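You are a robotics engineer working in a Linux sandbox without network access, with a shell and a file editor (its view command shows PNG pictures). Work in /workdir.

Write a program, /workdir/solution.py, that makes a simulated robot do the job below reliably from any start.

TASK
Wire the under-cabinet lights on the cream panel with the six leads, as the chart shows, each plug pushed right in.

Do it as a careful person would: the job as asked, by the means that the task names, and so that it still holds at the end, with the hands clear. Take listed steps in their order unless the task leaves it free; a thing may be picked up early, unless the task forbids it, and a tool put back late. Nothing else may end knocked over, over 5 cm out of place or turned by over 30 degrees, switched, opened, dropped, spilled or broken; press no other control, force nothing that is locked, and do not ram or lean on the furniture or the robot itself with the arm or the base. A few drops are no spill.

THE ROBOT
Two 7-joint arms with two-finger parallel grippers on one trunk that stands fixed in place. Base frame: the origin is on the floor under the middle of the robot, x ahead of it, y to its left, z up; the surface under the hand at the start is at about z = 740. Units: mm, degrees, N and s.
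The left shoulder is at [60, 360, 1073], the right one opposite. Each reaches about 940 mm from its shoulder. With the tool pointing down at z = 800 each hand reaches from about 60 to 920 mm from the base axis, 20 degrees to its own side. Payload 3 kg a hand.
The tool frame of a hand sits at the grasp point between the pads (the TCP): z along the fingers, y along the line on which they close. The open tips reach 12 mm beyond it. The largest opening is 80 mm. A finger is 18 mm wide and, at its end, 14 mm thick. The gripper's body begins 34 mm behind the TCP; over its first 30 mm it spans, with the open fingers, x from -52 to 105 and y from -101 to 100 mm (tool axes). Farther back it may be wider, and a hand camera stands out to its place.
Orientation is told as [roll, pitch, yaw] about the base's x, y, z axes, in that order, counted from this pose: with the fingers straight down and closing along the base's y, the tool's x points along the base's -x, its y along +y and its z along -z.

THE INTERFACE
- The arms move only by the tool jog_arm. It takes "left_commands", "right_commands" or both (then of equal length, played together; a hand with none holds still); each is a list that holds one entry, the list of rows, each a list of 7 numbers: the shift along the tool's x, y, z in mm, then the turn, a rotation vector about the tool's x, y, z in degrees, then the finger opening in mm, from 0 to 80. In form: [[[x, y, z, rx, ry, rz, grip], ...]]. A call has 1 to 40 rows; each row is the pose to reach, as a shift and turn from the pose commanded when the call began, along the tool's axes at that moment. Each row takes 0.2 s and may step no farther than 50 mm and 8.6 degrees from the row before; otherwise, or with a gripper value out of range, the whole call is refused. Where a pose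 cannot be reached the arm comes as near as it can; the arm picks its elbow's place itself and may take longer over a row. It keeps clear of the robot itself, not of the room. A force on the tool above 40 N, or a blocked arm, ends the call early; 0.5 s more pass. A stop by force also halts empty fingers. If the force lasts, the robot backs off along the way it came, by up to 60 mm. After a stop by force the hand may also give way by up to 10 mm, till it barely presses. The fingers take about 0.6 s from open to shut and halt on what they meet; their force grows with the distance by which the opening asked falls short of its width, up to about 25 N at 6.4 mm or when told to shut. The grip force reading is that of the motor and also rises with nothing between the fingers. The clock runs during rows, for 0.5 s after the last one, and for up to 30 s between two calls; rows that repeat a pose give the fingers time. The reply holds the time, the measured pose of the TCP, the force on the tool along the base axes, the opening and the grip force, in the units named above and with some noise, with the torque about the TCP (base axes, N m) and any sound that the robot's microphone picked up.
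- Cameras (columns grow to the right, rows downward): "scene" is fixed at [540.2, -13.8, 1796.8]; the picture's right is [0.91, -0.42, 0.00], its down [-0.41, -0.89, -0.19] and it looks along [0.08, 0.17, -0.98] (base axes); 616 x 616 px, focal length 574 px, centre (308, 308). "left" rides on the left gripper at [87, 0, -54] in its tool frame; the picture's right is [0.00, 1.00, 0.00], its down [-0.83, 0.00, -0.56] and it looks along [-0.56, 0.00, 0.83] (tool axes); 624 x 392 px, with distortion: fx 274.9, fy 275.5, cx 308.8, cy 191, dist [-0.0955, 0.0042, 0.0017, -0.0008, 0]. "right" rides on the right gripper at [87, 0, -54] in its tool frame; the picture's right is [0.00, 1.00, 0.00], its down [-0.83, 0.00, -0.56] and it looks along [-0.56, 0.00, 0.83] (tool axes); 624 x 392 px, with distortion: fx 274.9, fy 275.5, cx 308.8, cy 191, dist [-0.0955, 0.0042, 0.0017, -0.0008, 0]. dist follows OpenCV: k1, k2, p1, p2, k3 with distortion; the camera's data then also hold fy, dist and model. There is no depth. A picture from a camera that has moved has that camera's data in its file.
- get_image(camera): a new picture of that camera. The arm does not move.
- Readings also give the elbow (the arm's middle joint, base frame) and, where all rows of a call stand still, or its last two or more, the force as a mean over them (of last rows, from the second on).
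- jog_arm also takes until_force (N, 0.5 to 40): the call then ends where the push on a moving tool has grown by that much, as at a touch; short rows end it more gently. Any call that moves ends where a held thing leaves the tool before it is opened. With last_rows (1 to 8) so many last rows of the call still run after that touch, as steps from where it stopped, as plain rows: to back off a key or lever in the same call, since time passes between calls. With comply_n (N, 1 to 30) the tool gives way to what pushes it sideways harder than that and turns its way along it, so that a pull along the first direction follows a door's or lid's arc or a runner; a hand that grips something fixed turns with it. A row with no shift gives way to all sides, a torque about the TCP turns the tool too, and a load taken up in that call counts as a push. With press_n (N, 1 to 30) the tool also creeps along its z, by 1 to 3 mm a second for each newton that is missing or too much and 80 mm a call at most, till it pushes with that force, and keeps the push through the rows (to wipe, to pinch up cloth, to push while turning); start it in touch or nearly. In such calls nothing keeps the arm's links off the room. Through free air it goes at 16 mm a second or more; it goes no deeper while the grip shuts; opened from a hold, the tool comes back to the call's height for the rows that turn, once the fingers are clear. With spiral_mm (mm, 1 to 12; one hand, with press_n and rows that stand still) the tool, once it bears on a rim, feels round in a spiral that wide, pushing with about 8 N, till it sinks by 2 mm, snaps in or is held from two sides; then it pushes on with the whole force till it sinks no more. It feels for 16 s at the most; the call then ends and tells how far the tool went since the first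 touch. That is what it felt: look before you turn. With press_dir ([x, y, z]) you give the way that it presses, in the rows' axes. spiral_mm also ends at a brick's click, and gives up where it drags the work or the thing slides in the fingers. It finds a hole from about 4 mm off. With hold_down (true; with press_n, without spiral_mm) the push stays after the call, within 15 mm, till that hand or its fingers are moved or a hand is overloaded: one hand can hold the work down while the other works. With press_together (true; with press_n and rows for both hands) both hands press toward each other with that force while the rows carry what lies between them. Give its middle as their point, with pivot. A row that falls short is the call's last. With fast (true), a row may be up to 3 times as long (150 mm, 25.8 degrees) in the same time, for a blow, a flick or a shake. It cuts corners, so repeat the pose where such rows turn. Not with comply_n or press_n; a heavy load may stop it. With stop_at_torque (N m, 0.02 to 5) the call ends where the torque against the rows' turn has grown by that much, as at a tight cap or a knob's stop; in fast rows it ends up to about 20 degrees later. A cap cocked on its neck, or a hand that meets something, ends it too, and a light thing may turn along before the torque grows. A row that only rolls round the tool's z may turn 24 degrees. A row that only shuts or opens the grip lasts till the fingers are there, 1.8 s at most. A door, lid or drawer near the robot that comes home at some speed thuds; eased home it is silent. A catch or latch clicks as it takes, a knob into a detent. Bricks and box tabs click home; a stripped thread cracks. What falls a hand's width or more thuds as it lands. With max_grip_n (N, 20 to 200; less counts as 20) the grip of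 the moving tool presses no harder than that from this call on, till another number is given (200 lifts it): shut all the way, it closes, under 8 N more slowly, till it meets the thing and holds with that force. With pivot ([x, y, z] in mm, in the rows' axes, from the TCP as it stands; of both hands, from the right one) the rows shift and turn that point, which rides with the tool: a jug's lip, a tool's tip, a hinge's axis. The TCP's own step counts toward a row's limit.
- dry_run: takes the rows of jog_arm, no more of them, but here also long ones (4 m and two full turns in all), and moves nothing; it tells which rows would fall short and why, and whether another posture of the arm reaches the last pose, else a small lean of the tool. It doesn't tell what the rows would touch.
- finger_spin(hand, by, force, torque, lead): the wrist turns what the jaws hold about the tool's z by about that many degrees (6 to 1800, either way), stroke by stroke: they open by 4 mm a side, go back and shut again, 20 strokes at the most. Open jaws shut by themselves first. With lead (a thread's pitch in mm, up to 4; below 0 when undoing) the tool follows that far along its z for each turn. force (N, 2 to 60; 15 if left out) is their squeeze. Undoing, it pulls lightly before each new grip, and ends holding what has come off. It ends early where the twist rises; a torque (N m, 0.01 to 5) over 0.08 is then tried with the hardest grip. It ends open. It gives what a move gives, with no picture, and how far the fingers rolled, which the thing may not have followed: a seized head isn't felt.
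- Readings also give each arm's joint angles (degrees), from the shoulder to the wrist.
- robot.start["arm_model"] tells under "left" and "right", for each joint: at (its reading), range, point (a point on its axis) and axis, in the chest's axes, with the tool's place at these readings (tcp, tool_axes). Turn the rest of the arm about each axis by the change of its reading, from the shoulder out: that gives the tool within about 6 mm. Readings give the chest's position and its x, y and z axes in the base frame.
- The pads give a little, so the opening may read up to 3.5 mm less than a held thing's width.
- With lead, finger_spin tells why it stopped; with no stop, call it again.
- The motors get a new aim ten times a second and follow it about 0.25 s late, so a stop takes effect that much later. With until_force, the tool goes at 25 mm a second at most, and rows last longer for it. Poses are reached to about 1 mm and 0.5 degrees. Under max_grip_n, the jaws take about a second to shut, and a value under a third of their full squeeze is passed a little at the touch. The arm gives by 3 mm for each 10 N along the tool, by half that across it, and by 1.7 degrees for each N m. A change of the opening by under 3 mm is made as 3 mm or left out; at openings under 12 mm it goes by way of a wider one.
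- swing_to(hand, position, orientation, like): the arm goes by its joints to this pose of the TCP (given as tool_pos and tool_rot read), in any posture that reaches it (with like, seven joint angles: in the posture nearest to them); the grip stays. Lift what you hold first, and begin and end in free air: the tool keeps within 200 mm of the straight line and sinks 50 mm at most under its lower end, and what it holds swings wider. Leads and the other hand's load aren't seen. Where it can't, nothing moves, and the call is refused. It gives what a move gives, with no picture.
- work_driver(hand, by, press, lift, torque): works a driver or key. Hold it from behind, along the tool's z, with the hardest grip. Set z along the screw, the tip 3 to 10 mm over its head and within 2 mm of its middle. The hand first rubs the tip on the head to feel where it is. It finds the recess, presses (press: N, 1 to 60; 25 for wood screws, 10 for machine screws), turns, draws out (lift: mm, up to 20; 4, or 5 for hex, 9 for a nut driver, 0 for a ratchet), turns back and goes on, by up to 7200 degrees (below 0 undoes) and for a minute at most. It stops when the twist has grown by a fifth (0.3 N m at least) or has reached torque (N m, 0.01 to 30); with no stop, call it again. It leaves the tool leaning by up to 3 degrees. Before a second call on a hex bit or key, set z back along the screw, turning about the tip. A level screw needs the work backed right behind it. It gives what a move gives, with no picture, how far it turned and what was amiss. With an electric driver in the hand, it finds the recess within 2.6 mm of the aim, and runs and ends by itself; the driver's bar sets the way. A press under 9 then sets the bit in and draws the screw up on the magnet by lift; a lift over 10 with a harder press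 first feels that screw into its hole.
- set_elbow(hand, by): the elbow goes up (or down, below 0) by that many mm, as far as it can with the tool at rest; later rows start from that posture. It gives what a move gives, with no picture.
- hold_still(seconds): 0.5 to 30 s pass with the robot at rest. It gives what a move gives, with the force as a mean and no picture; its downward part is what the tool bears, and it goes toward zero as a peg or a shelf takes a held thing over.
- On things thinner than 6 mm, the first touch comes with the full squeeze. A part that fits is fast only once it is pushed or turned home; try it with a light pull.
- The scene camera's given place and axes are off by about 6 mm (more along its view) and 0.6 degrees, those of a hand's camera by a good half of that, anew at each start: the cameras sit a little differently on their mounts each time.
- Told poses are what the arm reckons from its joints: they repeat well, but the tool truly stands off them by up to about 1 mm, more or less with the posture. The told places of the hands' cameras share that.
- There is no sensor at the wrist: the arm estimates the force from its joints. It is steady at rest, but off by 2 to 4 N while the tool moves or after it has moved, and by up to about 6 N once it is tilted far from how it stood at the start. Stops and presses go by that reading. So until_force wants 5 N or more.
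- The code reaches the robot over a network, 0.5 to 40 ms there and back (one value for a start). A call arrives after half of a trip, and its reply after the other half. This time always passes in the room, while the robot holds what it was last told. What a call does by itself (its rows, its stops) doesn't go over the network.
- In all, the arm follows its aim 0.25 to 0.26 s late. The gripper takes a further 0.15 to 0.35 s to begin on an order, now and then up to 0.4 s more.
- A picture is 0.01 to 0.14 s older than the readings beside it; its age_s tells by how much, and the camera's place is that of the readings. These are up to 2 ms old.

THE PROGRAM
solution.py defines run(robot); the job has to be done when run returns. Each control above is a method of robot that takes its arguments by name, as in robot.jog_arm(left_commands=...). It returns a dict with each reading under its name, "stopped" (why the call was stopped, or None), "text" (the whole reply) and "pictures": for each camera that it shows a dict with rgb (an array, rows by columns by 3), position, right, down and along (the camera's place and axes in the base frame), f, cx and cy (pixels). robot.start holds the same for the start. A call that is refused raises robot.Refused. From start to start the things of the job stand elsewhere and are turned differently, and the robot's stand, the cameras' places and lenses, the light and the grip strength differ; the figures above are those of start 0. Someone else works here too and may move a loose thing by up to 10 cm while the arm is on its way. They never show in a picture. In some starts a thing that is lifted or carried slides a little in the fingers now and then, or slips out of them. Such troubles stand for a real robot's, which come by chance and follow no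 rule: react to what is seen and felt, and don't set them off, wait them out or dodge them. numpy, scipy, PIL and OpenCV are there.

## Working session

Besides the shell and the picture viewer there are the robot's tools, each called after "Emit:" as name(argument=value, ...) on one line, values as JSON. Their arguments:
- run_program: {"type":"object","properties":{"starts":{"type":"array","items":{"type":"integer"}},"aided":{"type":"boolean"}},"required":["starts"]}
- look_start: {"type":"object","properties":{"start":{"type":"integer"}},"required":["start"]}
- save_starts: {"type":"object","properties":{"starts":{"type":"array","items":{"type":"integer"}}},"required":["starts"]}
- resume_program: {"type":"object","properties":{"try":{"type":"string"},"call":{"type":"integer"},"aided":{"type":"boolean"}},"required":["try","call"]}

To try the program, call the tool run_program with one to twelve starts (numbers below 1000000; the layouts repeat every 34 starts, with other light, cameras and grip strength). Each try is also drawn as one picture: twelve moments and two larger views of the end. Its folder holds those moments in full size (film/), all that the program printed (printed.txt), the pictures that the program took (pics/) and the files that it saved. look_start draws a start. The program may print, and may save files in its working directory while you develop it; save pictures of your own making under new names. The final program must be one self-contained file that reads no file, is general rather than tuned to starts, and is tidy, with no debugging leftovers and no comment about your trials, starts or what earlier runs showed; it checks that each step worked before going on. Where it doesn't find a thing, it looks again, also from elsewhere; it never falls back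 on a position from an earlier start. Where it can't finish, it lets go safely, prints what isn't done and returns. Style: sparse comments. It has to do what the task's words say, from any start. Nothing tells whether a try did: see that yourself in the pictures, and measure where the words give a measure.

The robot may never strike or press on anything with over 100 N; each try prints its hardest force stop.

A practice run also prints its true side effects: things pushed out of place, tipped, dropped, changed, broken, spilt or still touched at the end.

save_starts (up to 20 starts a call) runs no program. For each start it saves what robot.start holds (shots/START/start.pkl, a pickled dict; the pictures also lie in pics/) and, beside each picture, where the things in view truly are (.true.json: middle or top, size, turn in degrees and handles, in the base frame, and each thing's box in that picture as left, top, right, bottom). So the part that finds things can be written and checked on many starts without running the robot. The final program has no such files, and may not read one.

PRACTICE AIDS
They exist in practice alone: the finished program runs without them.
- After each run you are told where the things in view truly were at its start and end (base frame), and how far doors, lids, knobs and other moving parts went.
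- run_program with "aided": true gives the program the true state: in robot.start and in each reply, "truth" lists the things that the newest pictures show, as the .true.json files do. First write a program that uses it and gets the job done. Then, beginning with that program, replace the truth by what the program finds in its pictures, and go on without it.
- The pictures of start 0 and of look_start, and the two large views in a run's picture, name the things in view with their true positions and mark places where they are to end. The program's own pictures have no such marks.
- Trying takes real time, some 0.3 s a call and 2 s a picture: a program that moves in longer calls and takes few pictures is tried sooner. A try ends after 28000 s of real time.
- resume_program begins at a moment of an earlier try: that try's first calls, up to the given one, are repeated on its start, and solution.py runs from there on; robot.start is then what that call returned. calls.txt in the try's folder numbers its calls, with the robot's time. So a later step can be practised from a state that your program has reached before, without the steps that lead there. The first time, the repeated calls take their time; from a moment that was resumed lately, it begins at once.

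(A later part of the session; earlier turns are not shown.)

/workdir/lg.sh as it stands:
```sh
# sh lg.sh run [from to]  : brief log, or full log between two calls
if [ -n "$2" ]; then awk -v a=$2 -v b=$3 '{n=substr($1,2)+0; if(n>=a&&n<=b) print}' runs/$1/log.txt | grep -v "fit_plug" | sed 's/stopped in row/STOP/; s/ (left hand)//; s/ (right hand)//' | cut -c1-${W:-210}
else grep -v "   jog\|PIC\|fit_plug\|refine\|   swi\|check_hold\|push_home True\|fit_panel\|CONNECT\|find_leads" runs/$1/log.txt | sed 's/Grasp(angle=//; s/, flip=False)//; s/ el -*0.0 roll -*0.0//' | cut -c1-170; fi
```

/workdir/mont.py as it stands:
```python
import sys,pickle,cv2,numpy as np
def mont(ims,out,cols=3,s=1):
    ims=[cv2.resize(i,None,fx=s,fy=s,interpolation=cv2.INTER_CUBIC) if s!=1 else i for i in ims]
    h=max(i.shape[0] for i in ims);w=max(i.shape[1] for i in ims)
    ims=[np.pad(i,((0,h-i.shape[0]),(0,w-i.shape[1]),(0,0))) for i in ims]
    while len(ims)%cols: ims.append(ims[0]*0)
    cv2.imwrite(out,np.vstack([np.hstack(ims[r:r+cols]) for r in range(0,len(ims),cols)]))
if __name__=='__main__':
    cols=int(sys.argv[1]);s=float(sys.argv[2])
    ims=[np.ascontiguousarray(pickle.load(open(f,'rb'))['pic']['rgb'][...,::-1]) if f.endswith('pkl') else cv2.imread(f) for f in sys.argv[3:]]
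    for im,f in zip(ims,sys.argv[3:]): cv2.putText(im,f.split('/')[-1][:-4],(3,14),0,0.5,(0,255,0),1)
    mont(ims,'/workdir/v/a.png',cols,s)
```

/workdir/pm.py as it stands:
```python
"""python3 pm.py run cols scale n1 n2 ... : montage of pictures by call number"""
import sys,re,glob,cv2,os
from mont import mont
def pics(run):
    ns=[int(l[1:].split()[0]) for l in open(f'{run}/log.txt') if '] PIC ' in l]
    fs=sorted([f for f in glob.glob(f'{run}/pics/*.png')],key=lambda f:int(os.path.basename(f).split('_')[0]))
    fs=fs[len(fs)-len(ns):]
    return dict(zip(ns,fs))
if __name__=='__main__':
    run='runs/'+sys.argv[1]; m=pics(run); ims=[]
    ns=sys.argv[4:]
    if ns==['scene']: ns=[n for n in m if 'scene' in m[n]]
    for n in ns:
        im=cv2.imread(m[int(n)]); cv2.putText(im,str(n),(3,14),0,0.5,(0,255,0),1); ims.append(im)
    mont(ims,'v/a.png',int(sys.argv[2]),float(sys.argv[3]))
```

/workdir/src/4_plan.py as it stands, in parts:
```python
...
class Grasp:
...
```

```bash
cd /workdir && sh lg.sh 018_start0 && echo && sh lg.sh 018_start8
```

```text
[36 65s] locate left [674.8  79.7 753.4] yaw 90.4 (0.3)
[36 65s] PLAN 37.1 36, back=24, skew=0 seat [12.7]
[36 65s] PLAN 32.1 36, back=24, skew=0 seat [12.7]
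[36 65s] PLAN 38.8 36, back=24, skew=-12 seat [12.7]
[36 65s] PLAN 33.4 36, back=24, skew=0 seat [12.7]
[36 65s] PLAN 40.2 36, back=24, skew=-12 seat [12.7]
[36 65s] PLAN 42.2 36, back=24, skew=0 seat [12.7]
[36 65s] PLAN inf None seat [12.7]
[36 65s] PLAN inf None seat [12.7]
[36 65s] PLAN 31.1 36, back=24, skew=0 seat [12.7]
[36 65s] PLAN 42.6 36, back=24, skew=-24 seat [12.7]
[36 65s] PLAN 33.9 36, back=24, skew=-12 seat [12.7]
[36 65s] PLAN 31.1 36, back=24, skew=0 seat [12.7]
[36 65s] PLAN 31.1 36, back=24, skew=0 seat [12.7]
[36 65s] plan_move 35.8 [673.5  64.4 753.4] yaw 90.0 90, back=15, skew=0 (0.1)
[42 74s] INSERT SPLITTER C lean 90 11.1
[59 105s] DONE SPLITTER C lean/side/z [-1.8 -1.7  0.4] real 122
[63 110s] locate left [623.   79.4 753.2] yaw 90.0 (0.4)
[63 110s] PLAN 3.4 41, back=21, skew=0 seat [2.6]
[69 120s] INSERT SPLITTER B lean 90 2.3
[84 144s] DONE SPLITTER B lean/side/z [-2.5 -0.4  0.8] real 185
[91 154s] locate right [ 662.3 -150.8  753.7] yaw -139.0 (0.4)
[91 154s] PLAN 30.0 50, back=24, skew=0 seat [1.7]
[91 154s] PLAN 39.1 50, back=24, skew=0 seat [1.7]
[91 154s] PLAN 35.2 50, back=24, skew=24 seat [1.7]
[91 154s] PLAN 28.3 50, back=24, skew=0 seat [1.7]
[91 154s] PLAN 27.2 41, back=24, skew=24 seat [1.7]
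[91 154s] PLAN inf None seat [1.7]
[91 154s] PLAN 27.3 50, back=24, skew=0 seat [1.7]
[91 154s] PLAN 16.8 45, back=24, skew=24 seat [1.7]
[91 154s] PLAN 26.5 50, back=24, skew=0 seat [1.7]
[91 154s] PLAN 14.2 45, back=21, skew=24 seat [1.7]
[91 154s] PLAN 20.4 50, back=24, skew=-12 seat [1.7]
[91 154s] PLAN 13.3 41, back=21, skew=24 seat [1.7]
[91 154s] PLAN inf None seat [1.7]
[91 154s] PLAN 9.2 45, back=21, skew=0 seat [1.7]
[91 154s] PLAN 4.9 45, back=21, skew=12 seat [1.7]
[91 154s] PLAN 8.5 45, back=21, skew=0 seat [1.7]
[91 154s] plan_move 13.9 [ 618.7 -107.8  753.7] yaw -141.0 90, back=15, skew=0 (0.5)
[107 172s] locate right [ 616.4 -109.4  753.7] yaw -154.7 (0.5)
[107 172s] PLAN 8.6 45, back=21, skew=0 seat [1.7]
[113 181s] INSERT BRASS PUCK lean 270 1.3
[129 208s] DONE BRASS PUCK lean/side/z [ 0.7  0.4 -0.5] real 286
[135 214s] locate right [ 681.5 -219.9  753.5] yaw -113.5 (0.4)
[135 214s] PLAN inf None seat [0.4]
[135 214s] PLAN inf None seat [0.4]
[135 214s] PLAN inf None seat [0.4]
[135 214s] PLAN inf None seat [0.4]
[135 214s] PLAN inf None seat [0.4]
[135 214s] PLAN inf None seat [0.4]
[135 214s] PLAN 26.2 45, back=24, skew=-12 seat [0.4]
[135 214s] PLAN 26.6 45, back=24, skew=-24 seat [0.4]
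[135 214s] PLAN 10.4 45, back=24, skew=-12 seat [0.4]
[135 214s] PLAN 18.8 45, back=24, skew=-24 seat [0.4]
[135 214s] PLAN 6.2 45, back=24, skew=0 seat [0.4]
[135 214s] PLAN 12.4 41, back=21, skew=24 seat [0.4]
[135 214s] PLAN 4.6 45, back=24, skew=0 seat [0.4]
[135 214s] PLAN 6.3 45, back=24, skew=0 seat [0.4]
[135 214s] PLAN 3.9 45, back=24, skew=0 seat [0.4]
[135 214s] plan_move 16.8 [ 619.3 -146.9  753.5] yaw -141.0 90, back=15, skew=0 (0.5)
[151 234s] locate right [ 617.  -148.4  753.5] yaw -155.2 (0.4)
[151 234s] PLAN 5.0 45, back=24, skew=0 seat [0.4]
[157 243s] INSERT BLACK PUCK lean 270 0.2
[173 279s] push_home False off [-3.5 -6.6  1.9] (0.0)
[173 279s] TROUBLE the plug did not snap in
[186 295s] locate right [ 617.  -148.4  755.4] yaw -155.5 el -0.5 roll 0.1 (0.3)
[186 295s] PLAN 4.3 45, back=24, skew=0 seat [0.4]
[186 295s] PLAN 10.4 45, back=24, skew=-12 seat [0.4]
[186 295s] PLAN 18.8 45, back=24, skew=-24 seat [0.4]
[186 295s] PLAN 24.7 45, back=24, skew=-12 seat [0.4]
[186 295s] PLAN 26.4 45, back=24, skew=-24 seat [0.4]
[186 295s] PLAN inf None seat [0.4]
[186 295s] PLAN inf None seat [0.4]
[186 295s] PLAN inf None seat [0.4]
[186 295s] PLAN inf None seat [0.4]
[186 295s] PLAN inf None seat [0.4]
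[186 295s] PLAN 5.6 45, back=24, skew=0 seat [0.4]
[186 295s] PLAN 12.1 41, back=21, skew=24 seat [0.4]
[186 295s] PLAN 4.6 45, back=24, skew=0 seat [0.4]
[186 295s] PLAN 5.3 45, back=24, skew=0 seat [0.4]
[186 295s] plan_move 13.9 [ 619.3 -146.9  753.2] yaw -141.0 90, back=15, skew=0 (0.5)
[202 313s] locate right [ 619.5 -147.   753.2] yaw -142.3 (0.4)
[202 313s] PLAN 8.8 45, back=24, skew=-12 seat [0.4]
[208 321s] INSERT BLACK PUCK lean 270 0.2
[228 356s] push_home False off [-3.2 -6.3 -5.1] (0.1)
[228 356s] TROUBLE the plug did not snap in
[241 372s] locate right [ 623.9 -144.3  755.9] yaw -155.4 el -0.6 roll 0.3 (0.4)
[241 372s] PLAN 6.8 45, back=24, skew=0 seat [0.4]
[247 381s] INSERT BLACK PUCK lean 270 0.2
[265 418s] push_home False off [ 0.1 -3.2 11.7] (0.0)
[265 418s] TROUBLE the plug did not snap in
[278 435s] locate right [ 626.6 -141.6  753.3] yaw -158.2 (0.5)
[278 435s] PLAN 9.0 45, back=24, skew=0 seat [0.4]
[278 435s] PLAN 10.5 45, back=24, skew=-12 seat [0.4]
[278 435s] PLAN 18.8 45, back=24, skew=-24 seat [0.4]
[278 435s] PLAN inf None seat [0.4]
[278 435s] PLAN inf None seat [0.4]
[278 435s] PLAN inf None seat [0.4]
[278 435s] PLAN inf None seat [0.4]
[278 435s] PLAN inf None seat [0.4]
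[278 435s] PLAN inf None seat [0.4]
[278 435s] PLAN 8.9 45, back=21, skew=0 seat [0.4]
[278 435s] PLAN 14.5 45, back=24, skew=-12 seat [0.4]
[278 435s] PLAN 4.6 45, back=24, skew=0 seat [0.4]
[278 435s] PLAN 7.0 45, back=24, skew=-12 seat [0.4]
[278 435s] PLAN 4.0 45, back=24, skew=0 seat [0.4]
[278 435s] plan_move 15.2 [ 628.  -157.1  753.3] yaw -138.0 90, back=15, skew=0 (0.6)
[294 453s] locate right [ 625.4 -156.1  755.5] yaw -140.7 el -0.7 roll -0.9 (0.6)
[294 453s] PLAN 8.4 45, back=24, skew=-12 seat [0.4]
[300 462s] INSERT BLACK PUCK lean 270 0.2
[322 504s] push_home False off [  0.6 -14.1   1.3] (0.1)
[322 504s] TROUBLE the plug did not snap in

[36 63s] locate left [674.4  79.  753.7] yaw 90.6 (0.4)
[36 63s] PLAN 37.6 36, back=24, skew=0 seat [12.9]
[36 63s] PLAN 32.2 36, back=24, skew=0 seat [12.9]
[36 63s] PLAN 38.9 36, back=24, skew=-12 seat [12.9]
[36 63s] PLAN 33.5 36, back=24, skew=0 seat [12.9]
[36 63s] PLAN 40.2 36, back=24, skew=-12 seat [12.9]
[36 63s] PLAN 31.3 36, back=24, skew=0 seat [12.9]
[36 63s] PLAN 47.6 36, back=24, skew=-12 seat [12.9]
[36 63s] PLAN inf None seat [12.9]
[36 63s] PLAN 34.2 36, back=24, skew=-12 seat [12.9]
[36 63s] PLAN 42.8 36, back=24, skew=-24 seat [12.9]
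[36 63s] PLAN 34.2 36, back=24, skew=-12 seat [12.9]
[36 63s] PLAN 31.3 36, back=24, skew=0 seat [12.9]
[36 63s] PLAN 31.3 36, back=24, skew=0 seat [12.9]
[36 63s] plan_move 35.8 [675.1  67.  753.7] yaw 90.0 90, back=15, skew=0 (0.2)
[42 73s] INSERT SPLITTER C lean 90 11.2
[59 103s] DONE SPLITTER C lean/side/z [1.  1.8 1.2] real 116
[63 108s] locate left [621.5  79.3 753.3] yaw 89.8 (0.5)
[63 108s] PLAN 5.6 41, back=21, skew=12 seat [2.7]
[69 118s] INSERT SPLITTER B lean 90 2.5
[84 142s] DONE SPLITTER B lean/side/z [0.2 0.7 1. ] real 181
[91 153s] locate right [ 661.  -150.8  753.9] yaw -137.2 (0.4)
[91 153s] PLAN 32.4 50, back=24, skew=0 seat [0.6]
[91 153s] PLAN 37.1 50, back=24, skew=0 seat [0.6]
[91 153s] PLAN 25.8 41, back=24, skew=24 seat [0.6]
[91 153s] PLAN 26.3 50, back=24, skew=0 seat [0.6]
[91 153s] PLAN 16.9 41, back=24, skew=24 seat [0.6]
[91 153s] PLAN inf None seat [0.6]
[91 153s] PLAN 25.4 50, back=24, skew=0 seat [0.6]
[91 153s] PLAN 13.8 45, back=24, skew=24 seat [0.6]
[91 153s] PLAN 24.2 50, back=24, skew=-12 seat [0.6]
[91 153s] PLAN 12.1 41, back=21, skew=24 seat [0.6]
[91 153s] PLAN inf None seat [0.6]
[91 153s] PLAN 16.3 45, back=21, skew=0 seat [0.6]
[91 153s] PLAN 9.6 45, back=24, skew=12 seat [0.6]
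[91 153s] PLAN 7.1 45, back=21, skew=0 seat [0.6]
[91 153s] PLAN 3.7 45, back=21, skew=0 seat [0.6]
[91 153s] PLAN 36.0 45, back=21, skew=-24 seat [0.6]
[91 153s] PLAN 6.5 45, back=21, skew=0 seat [0.6]
[91 153s] plan_move 15.0 [ 614.9 -105.8  753.9] yaw -141.0 90, back=15, skew=0 (0.6)
[107 171s] locate right [ 615.  -108.4  753.9] yaw -151.7 (0.4)
[107 171s] PLAN 7.0 45, back=21, skew=0 seat [0.6]
[113 180s] INSERT BRASS PUCK lean 270 0.2
[128 216s] DONE BRASS PUCK lean/side/z [ 2.7 -1.9  0.1] real 313
[134 223s] locate right [ 679.9 -216.9  754. ] yaw -114.0 (0.4)
[134 223s] PLAN inf None seat [0.4]
[134 223s] PLAN inf None seat [0.4]
[134 223s] PLAN inf None seat [0.4]
[134 223s] PLAN inf None seat [0.4]
[134 223s] PLAN inf None seat [0.4]
[134 223s] PLAN inf None seat [0.4]
[134 223s] PLAN 11.6 45, back=24, skew=-12 seat [0.4]
[134 223s] PLAN 24.7 45, back=21, skew=-24 seat [0.4]
[134 223s] PLAN 9.4 45, back=24, skew=-12 seat [0.4]
[134 223s] PLAN 17.7 45, back=24, skew=-24 seat [0.4]
[134 223s] PLAN 4.3 45, back=24, skew=0 seat [0.4]
[134 223s] PLAN 8.7 45, back=24, skew=-12 seat [0.4]
[134 223s] PLAN 3.6 45, back=24, skew=0 seat [0.4]
[134 223s] plan_move 16.6 [ 615.3 -144.9  754. ] yaw -141.0 90, back=15, skew=0 (0.5)
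[149 242s] locate right [ 613.9 -146.5  754. ] yaw -153.6 (0.4)
[149 242s] PLAN 4.2 45, back=24, skew=0 seat [0.4]
[155 251s] INSERT BLACK PUCK lean 270 0.1
[171 279s] DONE BLACK PUCK lean/side/z [ 1.9 -1.3  0.8] real 415
[178 289s] locate left [568.4  79.8 753.7] yaw 90.1 (0.4)
[178 289s] PLAN 25.7 36, back=24, skew=0 seat [7.3]
[178 289s] PLAN 25.7 36, back=24, skew=0 seat [7.3]
[178 289s] PLAN 25.7 36, back=24, skew=0 seat [7.3]
[178 289s] PLAN 25.7 36, back=24, skew=0 seat [7.3]
[178 289s] PLAN 25.7 36, back=24, skew=0 seat [7.3]
[178 289s] PLAN 25.7 36, back=24, skew=0 seat [7.3]
[178 289s] PLAN 25.7 36, back=24, skew=0 seat [7.3]
[178 289s] PLAN 25.7 36, back=24, skew=0 seat [7.3]
[178 289s] PLAN 25.7 36, back=24, skew=0 seat [7.3]
[178 289s] PLAN 25.7 36, back=24, skew=0 seat [7.3]
[178 289s] PLAN 25.7 36, back=24, skew=0 seat [7.3]
[178 289s] PLAN 25.7 36, back=24, skew=0 seat [7.3]
[178 289s] PLAN 25.7 36, back=24, skew=0 seat [7.3]
[178 289s] PLAN 25.7 36, back=24, skew=0 seat [7.3]
[178 289s] PLAN 26.5 36, back=24, skew=0 seat [7.3]
[178 289s] PLAN 25.7 36, back=24, skew=0 seat [7.3]
[178 289s] PLAN 28.5 36, back=24, skew=0 seat [7.3]
[178 289s] plan_move 26.0 [571.1  66.  753.7] yaw 90.0 90, back=15, skew=0 (0.2)
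[184 299s] INSERT SPLITTER A lean 90 5.8
[199 321s] DONE SPLITTER A lean/side/z [ 0.4 -0.3  0.4] real 480
[207 328s] locate left [640.2 -89.8 753.5] yaw -153.8 el 1.6 roll 110.7 (0.7)
[207 328s] PLAN inf None seat [0.3]
[207 328s] PLAN 21.6 45, back=21, skew=24 seat [0.3]
[207 328s] PLAN 5.1 41, back=21, skew=12 seat [0.3]
[207 328s] PLAN 12.9 41, back=21, skew=24 seat [0.3]
[207 328s] PLAN 4.2 41, back=21, skew=12 seat [0.3]
[207 328s] PLAN 40.3 38, back=24, skew=24 seat [0.3]
[207 328s] PLAN 4.2 41, back=21, skew=12 seat [0.3]
[207 328s] PLAN 1.3 41, back=21, skew=0 seat [0.3]
[207 328s] PLAN inf None seat [0.3]
[207 328s] PLAN 3.6 50, back=21, skew=0 seat [0.3]
[207 328s] PLAN 1.3 41, back=21, skew=0 seat [0.3]
[207 328s] PLAN inf None seat [0.3]
[207 328s] PLAN 3.1 50, back=21, skew=0 seat [0.3]
[207 328s] PLAN 1.3 41, back=21, skew=0 seat [0.3]
[207 328s] PLAN inf None seat [0.3]
[207 328s] PLAN 2.8 45, back=21, skew=0 seat [0.3]
[207 328s] PLAN 1.3 41, back=21, skew=0 seat [0.3]
[207 328s] PLAN 1.8 45, back=21, skew=0 seat [0.3]
[207 328s] PLAN 1.3 41, back=21, skew=0 seat [0.3]
[207 328s] PLAN 1.8 45, back=21, skew=0 seat [0.3]
[207 328s] PLAN 1.3 41, back=21, skew=0 seat [0.3]
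[207 328s] PLAN 1.8 45, back=21, skew=0 seat [0.3]
[207 328s] PLAN 1.3 41, back=21, skew=0 seat [0.3]
[207 328s] PLAN 1.3 41, back=21, skew=0 seat [0.3]
[207 328s] PLAN 1.3 41, back=21, skew=0 seat [0.3]
[207 328s] PLAN 1.3 41, back=21, skew=0 seat [0.3]
[207 328s] plan_move 3.8 [624.5 -75.4 751.7] yaw -138.0 el 0.0 roll 90.0 90, back=15, skew=0 (0.7)
[209 333s] TROUBLE the plug is no longer where it was
[216 340s] locate left [640.1 -89.6 753.7] yaw -152.1 (0.6)
[216 340s] PLAN inf None seat [2.6]
[216 340s] PLAN 20.7 38, back=24, skew=24 seat [2.6]
[216 340s] PLAN 6.2 41, back=24, skew=12 seat [2.6]
[216 340s] PLAN 14.9 41, back=24, skew=24 seat [2.6]
[216 340s] PLAN 5.6 41, back=24, skew=0 seat [2.6]
[216 340s] PLAN 37.0 36, back=24, skew=24 seat [2.6]
[216 340s] PLAN 6.2 41, back=24, skew=12 seat [2.6]
[216 340s] PLAN 3.3 41, back=24, skew=0 seat [2.6]
[216 340s] PLAN inf None seat [2.6]
[216 340s] PLAN 6.2 41, back=24, skew=12 seat [2.6]
[216 340s] PLAN 3.3 41, back=24, skew=0 seat [2.6]
[216 340s] PLAN inf None seat [2.6]
[216 340s] PLAN 6.2 41, back=24, skew=12 seat [2.6]
[216 340s] PLAN 3.3 41, back=24, skew=0 seat [2.6]
[216 340s] PLAN inf None seat [2.6]
[216 340s] PLAN 6.2 41, back=24, skew=12 seat [2.6]
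[216 340s] PLAN 3.3 41, back=24, skew=0 seat [2.6]
[216 340s] PLAN 6.2 41, back=24, skew=12 seat [2.6]
[216 340s] PLAN 3.3 41, back=24, skew=0 seat [2.6]
[216 340s] PLAN 5.8 41, back=24, skew=0 seat [2.6]
[216 340s] PLAN 3.3 41, back=24, skew=0 seat [2.6]
[216 340s] PLAN 4.7 41, back=24, skew=0 seat [2.6]
[216 340s] PLAN 3.3 41, back=24, skew=0 seat [2.6]
[216 340s] PLAN 3.7 41, back=24, skew=0 seat [2.6]
[216 340s] PLAN 3.3 41, back=24, skew=0 seat [2.6]
[216 340s] PLAN 3.3 41, back=24, skew=0 seat [2.6]
[216 340s] PLAN 3.3 41, back=24, skew=0 seat [2.6]
[216 340s] plan_move 5.3 [624.5 -75.4 753.7] yaw -138.0 90, back=15, skew=0 (0.5)
[232 360s] locate left [622.3 -79.3 753.7] yaw -149.5 (0.3)
[232 360s] PLAN 7.4 41, back=24, skew=12 seat [2.6]
[232 360s] PLAN 6.2 41, back=24, skew=12 seat [2.6]
[232 360s] PLAN 3.3 41, back=24, skew=0 seat [2.6]
[232 360s] PLAN 14.9 41, back=24, skew=24 seat [2.6]
[232 360s] PLAN 6.2 41, back=24, skew=12 seat [2.6]
[232 360s] PLAN 3.3 41, back=24, skew=0 seat [2.6]
[232 360s] PLAN 20.7 38, back=24, skew=24 seat [2.6]
[232 360s] PLAN 6.2 41, back=24, skew=12 seat [2.6]
[232 360s] PLAN 3.3 41, back=24, skew=0 seat [2.6]
[232 360s] PLAN 37.0 36, back=24, skew=24 seat [2.6]
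[232 360s] PLAN 6.2 41, back=24, skew=12 seat [2.6]
[232 360s] PLAN 3.3 41, back=24, skew=0 seat [2.6]
[232 360s] PLAN inf None seat [2.6]
[232 360s] PLAN 6.2 41, back=24, skew=12 seat [2.6]
[232 360s] PLAN 3.3 41, back=24, skew=0 seat [2.6]
[232 360s] PLAN inf None seat [2.6]
[232 360s] PLAN 5.8 41, back=24, skew=0 seat [2.6]
[232 360s] PLAN 3.3 41, back=24, skew=0 seat [2.6]
[232 360s] PLAN inf None seat [2.6]
[232 360s] PLAN 4.7 41, back=24, skew=0 seat [2.6]
[232 360s] PLAN 3.3 41, back=24, skew=0 seat [2.6]
[232 360s] PLAN 3.7 41, back=24, skew=0 seat [2.6]
[232 360s] PLAN 3.3 41, back=24, skew=0 seat [2.6]
[232 360s] PLAN 3.3 41, back=24, skew=0 seat [2.6]
[232 360s] PLAN 3.3 41, back=24, skew=0 seat [2.6]
[232 360s] plan_move 4.9 [624.5 -75.4 753.7] yaw -138.0 90, back=15, skew=0 (0.3)
[248 381s] locate left [622.8 -79.8 753.2] yaw -151.6 el -0.1 roll 109.3 (0.3)
[248 381s] PLAN 7.0 50, back=21, skew=12 seat [0.3]
[250 386s] TROUBLE the plug is no longer where it was
[257 393s] locate left [623.1 -80.  752.4] yaw -150.6 el -2.1 roll 108.8 (0.4)
[257 393s] PLAN 5.8 45, back=21, skew=12 seat [0.3]
[259 397s] TROUBLE the plug is no longer where it was
[266 405s] locate left [622.6 -79.7 753.7] yaw -150.8 (0.5)
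[266 405s] PLAN 14.6 41, back=24, skew=12 seat [2.6]
[266 405s] PLAN 6.2 41, back=24, skew=12 seat [2.6]
[266 405s] PLAN 3.3 41, back=24, skew=0 seat [2.6]
[266 405s] PLAN 14.9 41, back=24, skew=24 seat [2.6]
[266 405s] PLAN 6.2 41, back=24, skew=12 seat [2.6]
[266 405s] PLAN 3.3 41, back=24, skew=0 seat [2.6]
[266 405s] PLAN 20.7 38, back=24, skew=24 seat [2.6]
[266 405s] PLAN 6.2 41, back=24, skew=12 seat [2.6]
[266 405s] PLAN 3.3 41, back=24, skew=0 seat [2.6]
[266 405s] PLAN 37.0 36, back=24, skew=24 seat [2.6]
[266 405s] PLAN 6.2 41, back=24, skew=12 seat [2.6]
[266 405s] PLAN 3.3 41, back=24, skew=0 seat [2.6]
[266 405s] PLAN inf None seat [2.6]
[266 405s] PLAN 6.2 41, back=24, skew=12 seat [2.6]
[266 405s] PLAN 3.3 41, back=24, skew=0 seat [2.6]
[266 405s] PLAN inf None seat [2.6]
[266 405s] PLAN 5.8 41, back=24, skew=0 seat [2.6]
[266 405s] PLAN 3.3 41, back=24, skew=0 seat [2.6]
[266 405s] PLAN inf None seat [2.6]
[266 405s] PLAN 4.7 41, back=24, skew=0 seat [2.6]
[266 405s] PLAN 3.3 41, back=24, skew=0 seat [2.6]
[266 405s] PLAN 3.7 41, back=24, skew=0 seat [2.6]
[266 405s] PLAN 3.3 41, back=24, skew=0 seat [2.6]
[266 405s] PLAN 3.3 41, back=24, skew=0 seat [2.6]
[266 405s] PLAN 3.3 41, back=24, skew=0 seat [2.6]
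[266 405s] plan_move 4.9 [624.5 -75.4 753.7] yaw -138.0 90, back=15, skew=0 (0.5)
[282 426s] locate left [621.8 -79.6 753.7] yaw -149.6 (0.4)
[282 426s] PLAN 7.2 41, back=24, skew=12 seat [2.6]
[288 436s] INSERT BAR lean 90 1.6
[305 467s] DONE BAR lean/side/z [-0.4 -0.1  0.7] real 678
[311 475s] locate left [622.  510.  753.5] yaw 89.4 (0.4)
[311 475s] PLAN 22.8 45, back=24, skew=0 seat [9.5]
[311 475s] PLAN 22.3 45, back=24, skew=12 seat [9.5]
[311 475s] PLAN 23.6 45, back=24, skew=-12 seat [9.5]
[311 475s] PLAN 30.3 38, back=24, skew=-24 seat [9.5]
[311 475s] PLAN inf None seat [9.5]
[311 475s] PLAN 40.2 36, back=24, skew=12 seat [9.5]
[311 475s] PLAN 48.8 36, back=24, skew=-24 seat [9.5]
[311 475s] PLAN inf None seat [9.5]
[311 475s] PLAN inf None seat [9.5]
[311 475s] PLAN 17.1 41, back=21, skew=-12 seat [9.5]
[311 475s] PLAN inf None seat [9.5]
[311 475s] PLAN 17.1 41, back=21, skew=-12 seat [9.5]
[311 475s] PLAN inf None seat [9.5]
[311 475s] PLAN 17.1 41, back=21, skew=-12 seat [9.5]
[311 475s] PLAN inf None seat [9.5]
[311 475s] PLAN 72.0 45, back=21, skew=-24 seat [9.5]
[311 475s] PLAN 14.3 41, back=24, skew=0 seat [9.5]
[311 475s] PLAN inf None seat [9.5]
[311 475s] PLAN 25.7 41, back=21, skew=-24 seat [9.5]
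[311 475s] plan_move 23.1 [622.9 502.  753.5] yaw 90.0 90, back=15, skew=0 (1.1)
[317 487s] INSERT SPLITTER IN lean 180 13.7
[335 520s] DONE SPLITTER IN lean/side/z [-1.3 -0.6  0.9] real 803
[339 523s] locate left [629.1 134.4 754.4] yaw 165.6 el -12.0 roll 90.7 (0.4)
[339 523s] PLAN 9.4 41, back=21, skew=0 seat [0.9]
[345 532s] INSERT DIMMER OUT lean 90 0.4
[359 552s] push_home False off [-0.2  3.4 -5.5] (0.0)
[359 552s] TROUBLE the plug did not snap in
[363 560s] TROUBLE the left hand was stopped on its way
[363 560s] Traceback (most recent call last):
  File "solution.py", line 892, in connect
    self.attempt(socket, failures)
    ~~~~~~~~~~~~^^^^^^^^^^^^^^^^^^
  File "solution.py", line 885, in attempt
    self.insert(hand, plug, self.pick(hand, plug, grasp), socket, bias=(0, 0, 2, -2)[failures % 4])
    ~~~~~~~~~~~^^^^^^^^^^^^^^^^^^^^^^^^^^^^^^^^^^^^^^^^^^^^^^^^^^^^^^^^^^^^^^^^^^^^^^^^^^^^^^^^^^^^
  File "solution.py", line 981, in _insert
    try: _ins(s, hand, plug, hold, socket, bias)
         ~~~~^^^^^^^^^^^^^^^^^^^^^^^^^^^^^^^^^^^
  File "solution.py", line 843, in insert
    raise Trouble("the plug did not snap in")
<run_path>.Trouble: the plug did not snap in

During handling of the above exception, another exception occurred:

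Traceback (most recent call last):
  File "solution.py", line 1000, in run
    _run(_Proxy(robot))
    ~~~~^^^^^^^^^^^^^^^
  File "solution.py", line 909, in run
    Job(robot).work()
    ~~~~~~~~~~~~~~~^^
  File "solution.py", line 904, in work
    self.connect(socket)
    ~~~~~~~~~~~~^^^^^^^^
  File "solution.py", line 991, in _connect
  File "solution.py", line 895, in connect
    self.let_go(self.active)
    ~~~~~~~~~~~^^^^^^^^^^^^^
  File "solution.py", line 858, in let_go
    self.put_down(hand, tool)
    ~~~~~~~~~~~~~^^^^^^^^^^^^
  File "solution.py", line 785, in put_down
    hand.go(tool.shifted(12 * UP), step=20)
    ~~~~~~~^^^^^^^^^^^^^^^^^^^^^^^^^^^^^^^^
  File "solution.py", line 419, in go
    raise Trouble(f"the {self.side} hand was stopped on its way")
<run_path>.Trouble: the left hand was stopped on its way
```

View /workdir/runs/018_start8/film.png

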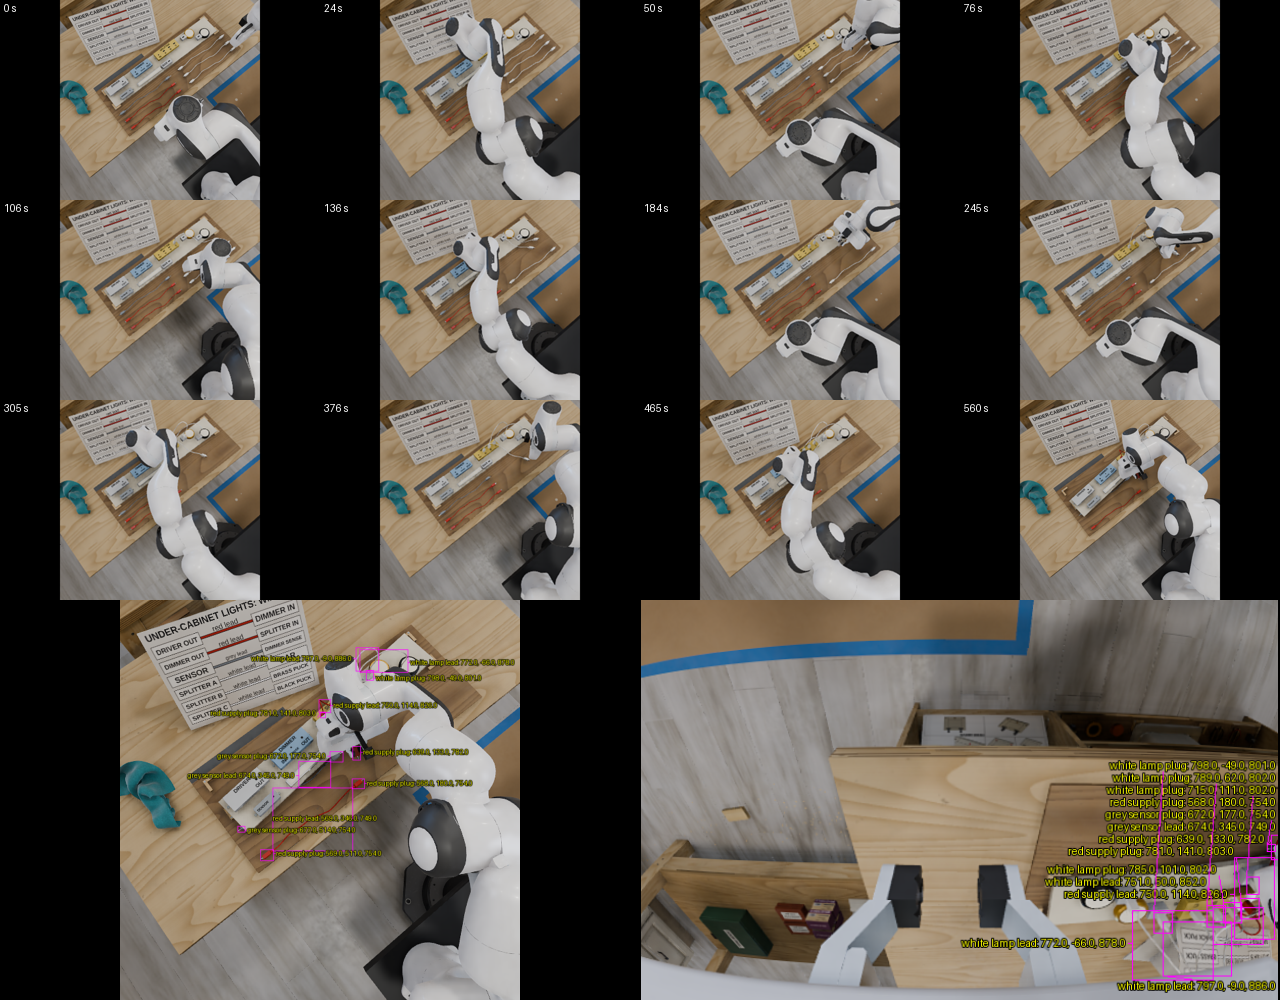

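```bash
cd /workdir && cat > lg.sh <<'E'
# sh lg.sh run [from to]  : brief log, or full log between two calls
if [ -n "$2" ]; then awk -v a=$2 -v b=$3 '{n=substr($1,2)+0; if(n>=a&&n<=b) print}' runs/$1/log.txt | grep -v "fit_plug\|PLAN\|PIC" | sed 's/stopped in row/STOP/; s/ (left hand)//; s/ (right hand)//; s/ q \[[^]]*\]//; s/  */ /g' | cut -c1-${W:-170}
else grep "^\[" runs/$1/log.txt | grep -v "   jog\|PIC\|fit_plug\|refine\|   swi\|check_hold\|push_home True\|fit_panel\|CONNECT\|find_leads" | awk '/PLAN/{if(p)next;p=1;print;next}{p=0;print}' | sed 's/Grasp(angle=//; s/, flip=False)//; s/ el -*0.0 roll -*0.0//; s/  */ /g' | cut -c1-150; fi
E
sh lg.sh 018_start8 339 363; sh lg.sh 018_start0 151 186
```

```text
[339 523s] refine red [628.8 134.4 754.3] yaw 166.3 el -14.3 roll -21.7 q 1.06 (0.0)
[339 523s] refine red [629.1 134.4 754.4] yaw 165.6 el -12.0 roll 90.7 q 1.20 (0.0)
[339 523s] locate left [629.1 134.4 754.4] yaw 165.6 el -12.0 roll 90.7 (0.4)
[340 526s] jog l 10 [633.8, 133.5, 812.7] [0.2, 37.0, -14.2] F [-1.1, 0.4, -2.0] o 29.9 
[341 526s] refine red [628.6 134.8 755. ] yaw 166.7 el -15.6 roll 91.1 q 1.13 (0.1)
[342 528s] jog l 2 [633.6, 133.8, 783.6] [0.4, 33.8, -13.1] F [-0.7, 1.1, -1.8] o 29.9 
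[343 529s] jog l 5 {'until_force': 10} [633.8, 134.1, 768.6] [0.4, 33.7, -13.1] F [-2.1, 0.3, -1.6] o 29.9 
[344 530s] jog l 2 [633.8, 134.1, 768.6] [0.4, 33.7, -13.1] F [-2.0, 0.3, -1.6] o 15.1 
[345 532s] jog l 4 [633.3, 133.7, 808.6] [0.4, 33.8, -13.1] F [-0.8, 0.3, -1.7] o 15.1 
[345 532s] INSERT DIMMER OUT lean 90 0.4
[346 532s] check_hold [-3.2 -0. 14.3] ang 40.7 -> y -0.4 (0.1)
[347 536s] jog l 18 [689.5, 234.2, 875.9] [0.0, -40.8, -90.3] F [-1.9, 0.7, -1.8] o 15.1 
[348 538s] jog l 9 [814.7, 233.7, 875.7] [-0.1, -40.6, -90.1] F [-1.7, 0.9, -2.4] o 15.1 
[350 540s] jog l 4 [815.0, 234.2, 840.3] [-0.1, -40.6, -90.1] F [-1.5, 0.9, -2.2] o 15.1 
[351 540s] fit_panel [814.1 134.4 778.8] -0.38 [-0.12, 0.02, 2.34, -0.38, 0.16, -0.27] 3 ['DIMMER OUT', 'DIMMER SENSE', 'DIMMER OUT'] (0.2)
[352 542s] jog l 5 [815.4, 233.8, 815.2] [-0.1, -40.6, -90.1] F [-0.3, -0.7, -1.5] o 15.1 
[353 544s] jog l 11 {'until_force': 7} [815.6, 233.4, 804.5] [-0.1, -40.6, -90.1] F [-1.5, 0.5, -2.3] o 15.1 STOP 11: the force on the tool changed by as much as was aske
[354 546s] jog l 4 [815.7, 233.5, 804.4] [-0.1, -40.8, -90.2] F [-5.2, 1.0, 5.0] o 15.1 
[355 547s] jog l 4 [815.7, 233.6, 804.4] [0.1, -41.1, -90.4] F [-6.0, -0.3, 12.0] o 15.1 
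[356 548s] jog l 4 [815.8, 233.7, 804.3] [0.1, -41.2, -90.4] F [-9.5, -0.2, 19.2] o 15.1 
[357 550s] jog l 4 [815.3, 234.1, 800.1] [0.2, -41.3, -90.4] F [-5.7, 0.8, 17.5] o 15.1 
[358 551s] jog l 4 [814.9, 236.4, 795.0] [0.4, -41.1, -90.5] F [-6.1, 3.3, 16.6] o 15.1 snap 
[359 552s] jog l 1 [814.9, 236.5, 795.0] [0.2, -41.1, -90.4] F [-2.0, -0.3, 1.2] o 15.1 
[359 552s] push_home False off [-0.2 3.4 -5.5] (0.0)
[359 552s] TROUBLE the plug did not snap in
[361 556s] jog l 20 [661.6, 184.4, 857.1] [0.0, -3.7, -51.7] F [0.7, -0.7, -0.7] o 15.1 pop 
[362 559s] jog l 8 [633.1, 134.5, 839.5] [0.2, 33.8, -13.1] F [-0.6, 0.7, -1.8] o 15.1 
[363 560s] jog l 3 [639.2, 132.5, 797.9] [-0.2, 27.8, -13.3] F [-2.6, -0.7, -0.2] o 15.1 STOP 3: the force on the tool passed its limit at 55 N (the readings 
[363 560s] TROUBLE the left hand was stopped on its way
[363 560s] Traceback (most recent call last):
[151 234s] refine white [ 617. -148.4 753.5] yaw -155.2 el 0.0 roll -0.0 q 1.26 (0.1)
[151 234s] refine white [ 617.3 -149.8 754.8] yaw -152.2 el -0.5 roll 89.6 q 0.42 (0.0)
[151 234s] locate right [ 617. -148.4 753.5] yaw -155.2 el 0.0 roll -0.0 (0.4)
[152 237s] jog r 11 [626.7, -144.0, 809.6] [-0.1, 45.0, 24.7] F [0.4, 1.7, -2.7] o 30.4 
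[153 237s] refine white [ 616.7 -148.9 753.5] yaw -155.1 el 0.0 roll -0.0 q 1.28 (0.2)
[154 239s] jog r 3 [627.0, -143.8, 779.6] [-0.1, 44.9, 24.7] F [1.0, 1.7, -3.2] o 30.4 
[155 240s] jog r 5 {'until_force': 10} [626.7, -144.3, 764.5] [-0.1, 44.9, 24.7] F [0.4, 1.8, -2.3] o 30.4 
[156 242s] jog r 2 [626.7, -144.3, 764.5] [-0.1, 44.9, 24.7] F [0.3, 1.8, -2.3] o 11.4 
[157 243s] jog r 4 [626.7, -144.5, 804.4] [-0.1, 45.0, 24.7] F [2.1, 0.8, -2.2] o 11.4 
[157 243s] INSERT BLACK PUCK lean 270 0.2
[158 243s] check_hold [ 0.1 0. 15.6] ang 45.1 -> y 1.5 (0.1)
[159 247s] jog r 18 [690.0, -138.8, 878.6] [0.0, -45.0, 89.6] F [-1.8, -0.6, 0.7] o 11.4 
[160 249s] jog r 6 [757.7, -139.5, 877.6] [0.1, -45.0, 89.6] F [-1.1, -0.3, 0.4] o 11.4 
[162 250s] jog r 4 [758.2, -139.3, 842.8] [0.0, -45.0, 89.6] F [-0.1, -0.2, 1.3] o 11.4 
[163 250s] fit_panel [815.9 136.7 778.2] -0.11 [3.53, -1.11, 9.83, -0.3, -0.3, -0.12] 2 ['BLACK PUCK', 'BLACK PUCK'] (0.1)
[164 252s] jog r 5 [759.0, -139.0, 816.0] [0.0, -45.0, 89.6] F [0.1, -0.9, 1.6] o 11.4 
[165 254s] jog r 10 {'until_force': 7} [758.6, -139.3, 810.4] [0.1, -45.0, 89.6] F [-0.3, -0.4, 0.4] o 11.4 STOP 8: the force on the tool changed by as much as was asked;
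[166 271s] jog r 5 {'press_n': 15, 'spiral_mm': 4} [755.0, -145.3, 805.4] [0.0, -46.5, 88.7] F [-1.2, -6.8, 9.9] o 11.4 [-3.7, -5.4, -3.6]
[167 272s] jog r 4 [755.0, -145.4, 805.3] [-0.2, -46.7, 88.8] F [-1.6, -5.4, 15.7] o 11.4 
[168 274s] jog r 4 [755.3, -145.4, 804.7] [-0.2, -47.0, 89.0] F [-3.5, -5.5, 23.2] o 11.4 
[169 275s] jog r 3 [755.4, -145.5, 804.6] [-0.3, -47.1, 89.1] F [-3.9, -4.1, 27.4] o 11.4 
[170 276s] jog r 3 [755.7, -145.6, 804.4] [-0.3, -47.2, 89.2] F [-5.0, -4.2, 31.1] o 11.4 
[171 277s] jog r 2 [755.5, -145.6, 804.3] [-0.7, -47.3, 89.4] F [-2.5, -2.8, 32.7] o 11.4 
[172 278s] jog r 2 [755.5, -145.7, 804.2] [-0.8, -47.3, 89.5] F [-2.9, -2.8, 34.8] o 11.4 
[173 279s] jog r 1 [755.4, -145.7, 804.2] [-0.9, -47.2, 89.6] F [-0.4, -5.9, 8.3] o 11.4 
[173 279s] push_home False off [-3.5 -6.6 1.9] (0.0)
[173 279s] TROUBLE the plug did not snap in
[175 283s] jog r 20 [640.6, -140.1, 841.2] [0.0, 22.7, 41.3] F [1.0, 0.3, -0.4] o 11.4 
[176 285s] jog r 4 [625.1, -140.6, 831.6] [0.5, 44.9, 25.5] F [1.3, 1.5, -2.6] o 11.4 
[177 286s] jog r 3 [626.4, -145.0, 776.0] [-0.5, 45.1, 24.6] F [0.6, 2.1, -2.0] o 11.4 
[178 288s] jog r 5 {'until_force': 9} [626.6, -145.1, 767.1] [-0.6, 45.5, 24.5] F [0.1, 1.3, -2.3] o 11.4 STOP 5: the force on the tool changed by as much as was asked; t
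[179 289s] jog r 2 [626.6, -145.1, 767.1] [-0.6, 45.5, 24.5] F [0.1, 1.3, -2.4] o 30.2 
[180 290s] jog r 1 [626.7, -145.1, 767.1] [-0.6, 45.5, 24.5] F [0.1, 1.3, -2.4] o 30.2 
[181 291s] jog r 4 [627.4, -143.6, 918.1] [-0.6, 45.4, 24.5] F [0.5, 2.7, -3.2] o 30.2 
[182 292s] jog r 1 [627.3, -143.6, 920.1] [-0.6, 45.5, 24.5] F [0.5, 2.4, -3.2] o 30.2 
[183 294s] jog r 9 [568.4, -118.5, 935.2] [-0.5, -9.9, 20.9] F [0.1, -0.6, 0.0] o 30.2 
[185 295s] jog r 4 [666.5, -178.0, 935.1] [-0.5, -9.7, 20.9] F [-0.6, 0.5, 0.5] o 30.2 
[186 295s] refine white [ 617. -148.4 755.4] yaw -155.5 el -0.5 roll 0.1 q 1.18 (0.1)
[186 295s] refine white [ 618.4 -149.1 752.2] yaw -151.9 el -4.7 roll 108.5 q 0.60 (0.0)
[186 295s] locate right [ 617. -148.4 755.4] yaw -155.5 el -0.5 roll 0.1 (0.3)
[186 295s] plan_move 13.9 [ 619.3 -146.9 753.2] yaw -141.0 el 0.0 roll -0.0 Grasp(angle=90, back=15, skew=0, flip=False) (0.5)
```

```bash
cd /workdir && python3 pm.py 018_start0 2 1.3 158 163 174 229 && grep "fit_panel\|check_hold" runs/018_start0/log.txt | cut -c1-200; sh lg.sh 018_start0 208 229
```

```text
[12 22s] fit_panel [815.6 135.  778.4] 0.03 [1.6, 1.5, -6.79, -0.65, 0.6, 0.15] 26  (1.8)
[24 46s] fit_panel [815.  135.8 778.7] -0.22 [3.53, -1.11, 9.83, -0.3, -0.3, -0.12] 15  (0.8)
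[43 74s] check_hold [-2.2 -0.  15.3] ang 36.2 -> y 0.5 (0.0)
[48 82s] fit_panel [815.6 135.  778.2] -0.06 [1.6, 1.5, -6.79, -0.65, 0.6, 0.15] 6 ['SPLITTER B', 'SPLITTER C', 'BRASS PUCK', 'SPLITTER B', 'SPLITTER C', 'BRASS PUCK'] (0.2)
[70 120s] check_hold [-2.1 -0.  13.7] ang 41.0 -> y 0.5 (0.1)
[75 127s] fit_panel [816.5 134.7 778.2] -0.10 [1.6, 1.5, -6.79, -0.65, 0.6, 0.15] 3 ['SPLITTER B', 'SPLITTER A', 'SPLITTER B'] (0.2)
[114 181s] check_hold [-1.9  0.  13.2] ang 45.1 -> y 1.0 (0.1)
[119 190s] fit_panel [815.5 136.6 778.5] -0.12 [3.53, -1.11, 9.83, -0.3, -0.3, -0.12] 2 ['BRASS PUCK', 'BRASS PUCK'] (0.1)
[158 243s] check_hold [ 0.1  0.  15.6] ang 45.1 -> y 1.5 (0.1)
[163 250s] fit_panel [815.9 136.7 778.2] -0.11 [3.53, -1.11, 9.83, -0.3, -0.3, -0.12] 2 ['BLACK PUCK', 'BLACK PUCK'] (0.1)
[209 321s] check_hold [ 0.2  0.  15. ] ang 44.4 -> y 1.2 (0.1)
[214 329s] fit_panel [815.9 136.7 778.2] -0.11 [3.53, -1.11, 9.83, -0.3, -0.3, -0.12] 0 [] (0.0)
[248 381s] check_hold [-0.2  0.  16. ] ang 44.8 -> y 1.3 (0.1)
[253 388s] fit_panel [813.6 139.4 778.3] -0.18 [3.53, -1.11, 9.83, -0.3, -0.3, -0.12] 1 ['BLACK PUCK'] (0.1)
[301 462s] check_hold [ 0.6 -0.  15.5] ang 44.5 -> y 1.4 (0.1)
[306 470s] fit_panel [814.1 139.  778.3] -0.17 [3.53, -1.11, 9.83, -0.3, -0.3, -0.12] 1 ['BLACK PUCK'] (0.1)
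[208 321s] jog r 4 [629.4, -142.8, 803.9] [-0.5, 45.5, 25.6] F [1.8, 0.6, -3.9] o 11.4 
[208 321s] INSERT BLACK PUCK lean 270 0.2
[209 321s] check_hold [ 0.2 0. 15. ] ang 44.4 -> y 1.2 (0.1)
[210 326s] jog r 18 [691.0, -138.8, 876.2] [0.3, -44.0, 89.5] F [0.0, -0.3, -0.4] o 11.4 
[211 328s] jog r 6 [759.3, -138.2, 876.1] [0.3, -44.0, 89.5] F [-0.6, 0.2, 0.6] o 11.4 
[213 329s] jog r 4 [759.0, -138.2, 841.6] [0.3, -44.0, 89.5] F [0.1, 0.0, -0.5] o 11.4 
[214 329s] fit_panel [815.9 136.7 778.2] -0.11 [3.53, -1.11, 9.83, -0.3, -0.3, -0.12] 0 [] (0.0)
[215 330s] jog r 5 [758.8, -137.4, 816.3] [0.4, -44.0, 89.5] F [-1.1, -1.5, 4.0] o 11.4 
[216 332s] jog r 10 {'until_force': 7} [758.9, -136.8, 811.4] [0.3, -44.0, 89.5] F [0.4, -0.8, 1.7] o 11.4 STOP 6: the force on the tool changed by as much as was asked; 
[217 344s] jog r 5 {'press_n': 15, 'spiral_mm': 4} [754.2, -141.9, 806.5] [0.1, -45.1, 91.0] F [0.9, -0.1, 2.0] o 11.5 STOP 5: it sank and bears again, or is held from tw
[218 345s] jog r 4 [754.4, -141.9, 806.4] [0.0, -45.3, 91.1] F [-1.7, -0.7, 9.8] o 11.4 
[219 346s] jog r 4 [754.7, -142.2, 805.1] [-0.2, -45.4, 91.2] F [-1.4, -1.1, 15.3] o 11.4 
[220 348s] jog r 4 [755.2, -142.4, 804.0] [-0.2, -45.5, 91.2] F [-3.2, -1.7, 21.5] o 11.4 
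[221 349s] jog r 4 [755.3, -142.4, 803.9] [-0.1, -45.5, 91.2] F [-5.1, -1.8, 25.6] o 11.4 
[222 350s] jog r 3 [755.4, -142.5, 803.8] [-0.4, -45.6, 91.3] F [-3.6, -0.4, 31.1] o 11.4 
[223 351s] jog r 2 [755.5, -142.5, 803.5] [-0.4, -45.6, 91.3] F [-3.8, -0.6, 32.5] o 11.5 
[224 352s] jog r 2 [755.6, -142.3, 803.0] [-0.4, -45.6, 91.3] F [-3.9, -0.5, 32.4] o 11.5 
[225 353s] jog r 2 [755.3, -142.7, 797.2] [-0.5, -45.5, 91.3] F [-2.4, 0.4, 23.5] o 11.5 
[226 354s] jog r 3 [755.3, -142.7, 797.1] [-0.6, -45.5, 91.3] F [-2.8, 0.0, 27.7] o 11.4 
[227 355s] jog r 3 [755.5, -142.8, 797.0] [-0.6, -45.6, 91.4] F [-4.1, -0.2, 31.7] o 11.5 
[228 356s] jog r 1 [755.4, -142.8, 797.0] [-0.7, -45.6, 91.4] F [2.3, 2.0, 2.0] o 11.5 
[228 356s] push_home False off [-3.2 -6.3 -5.1] (0.1)
[228 356s] TROUBLE the plug did not snap in
```

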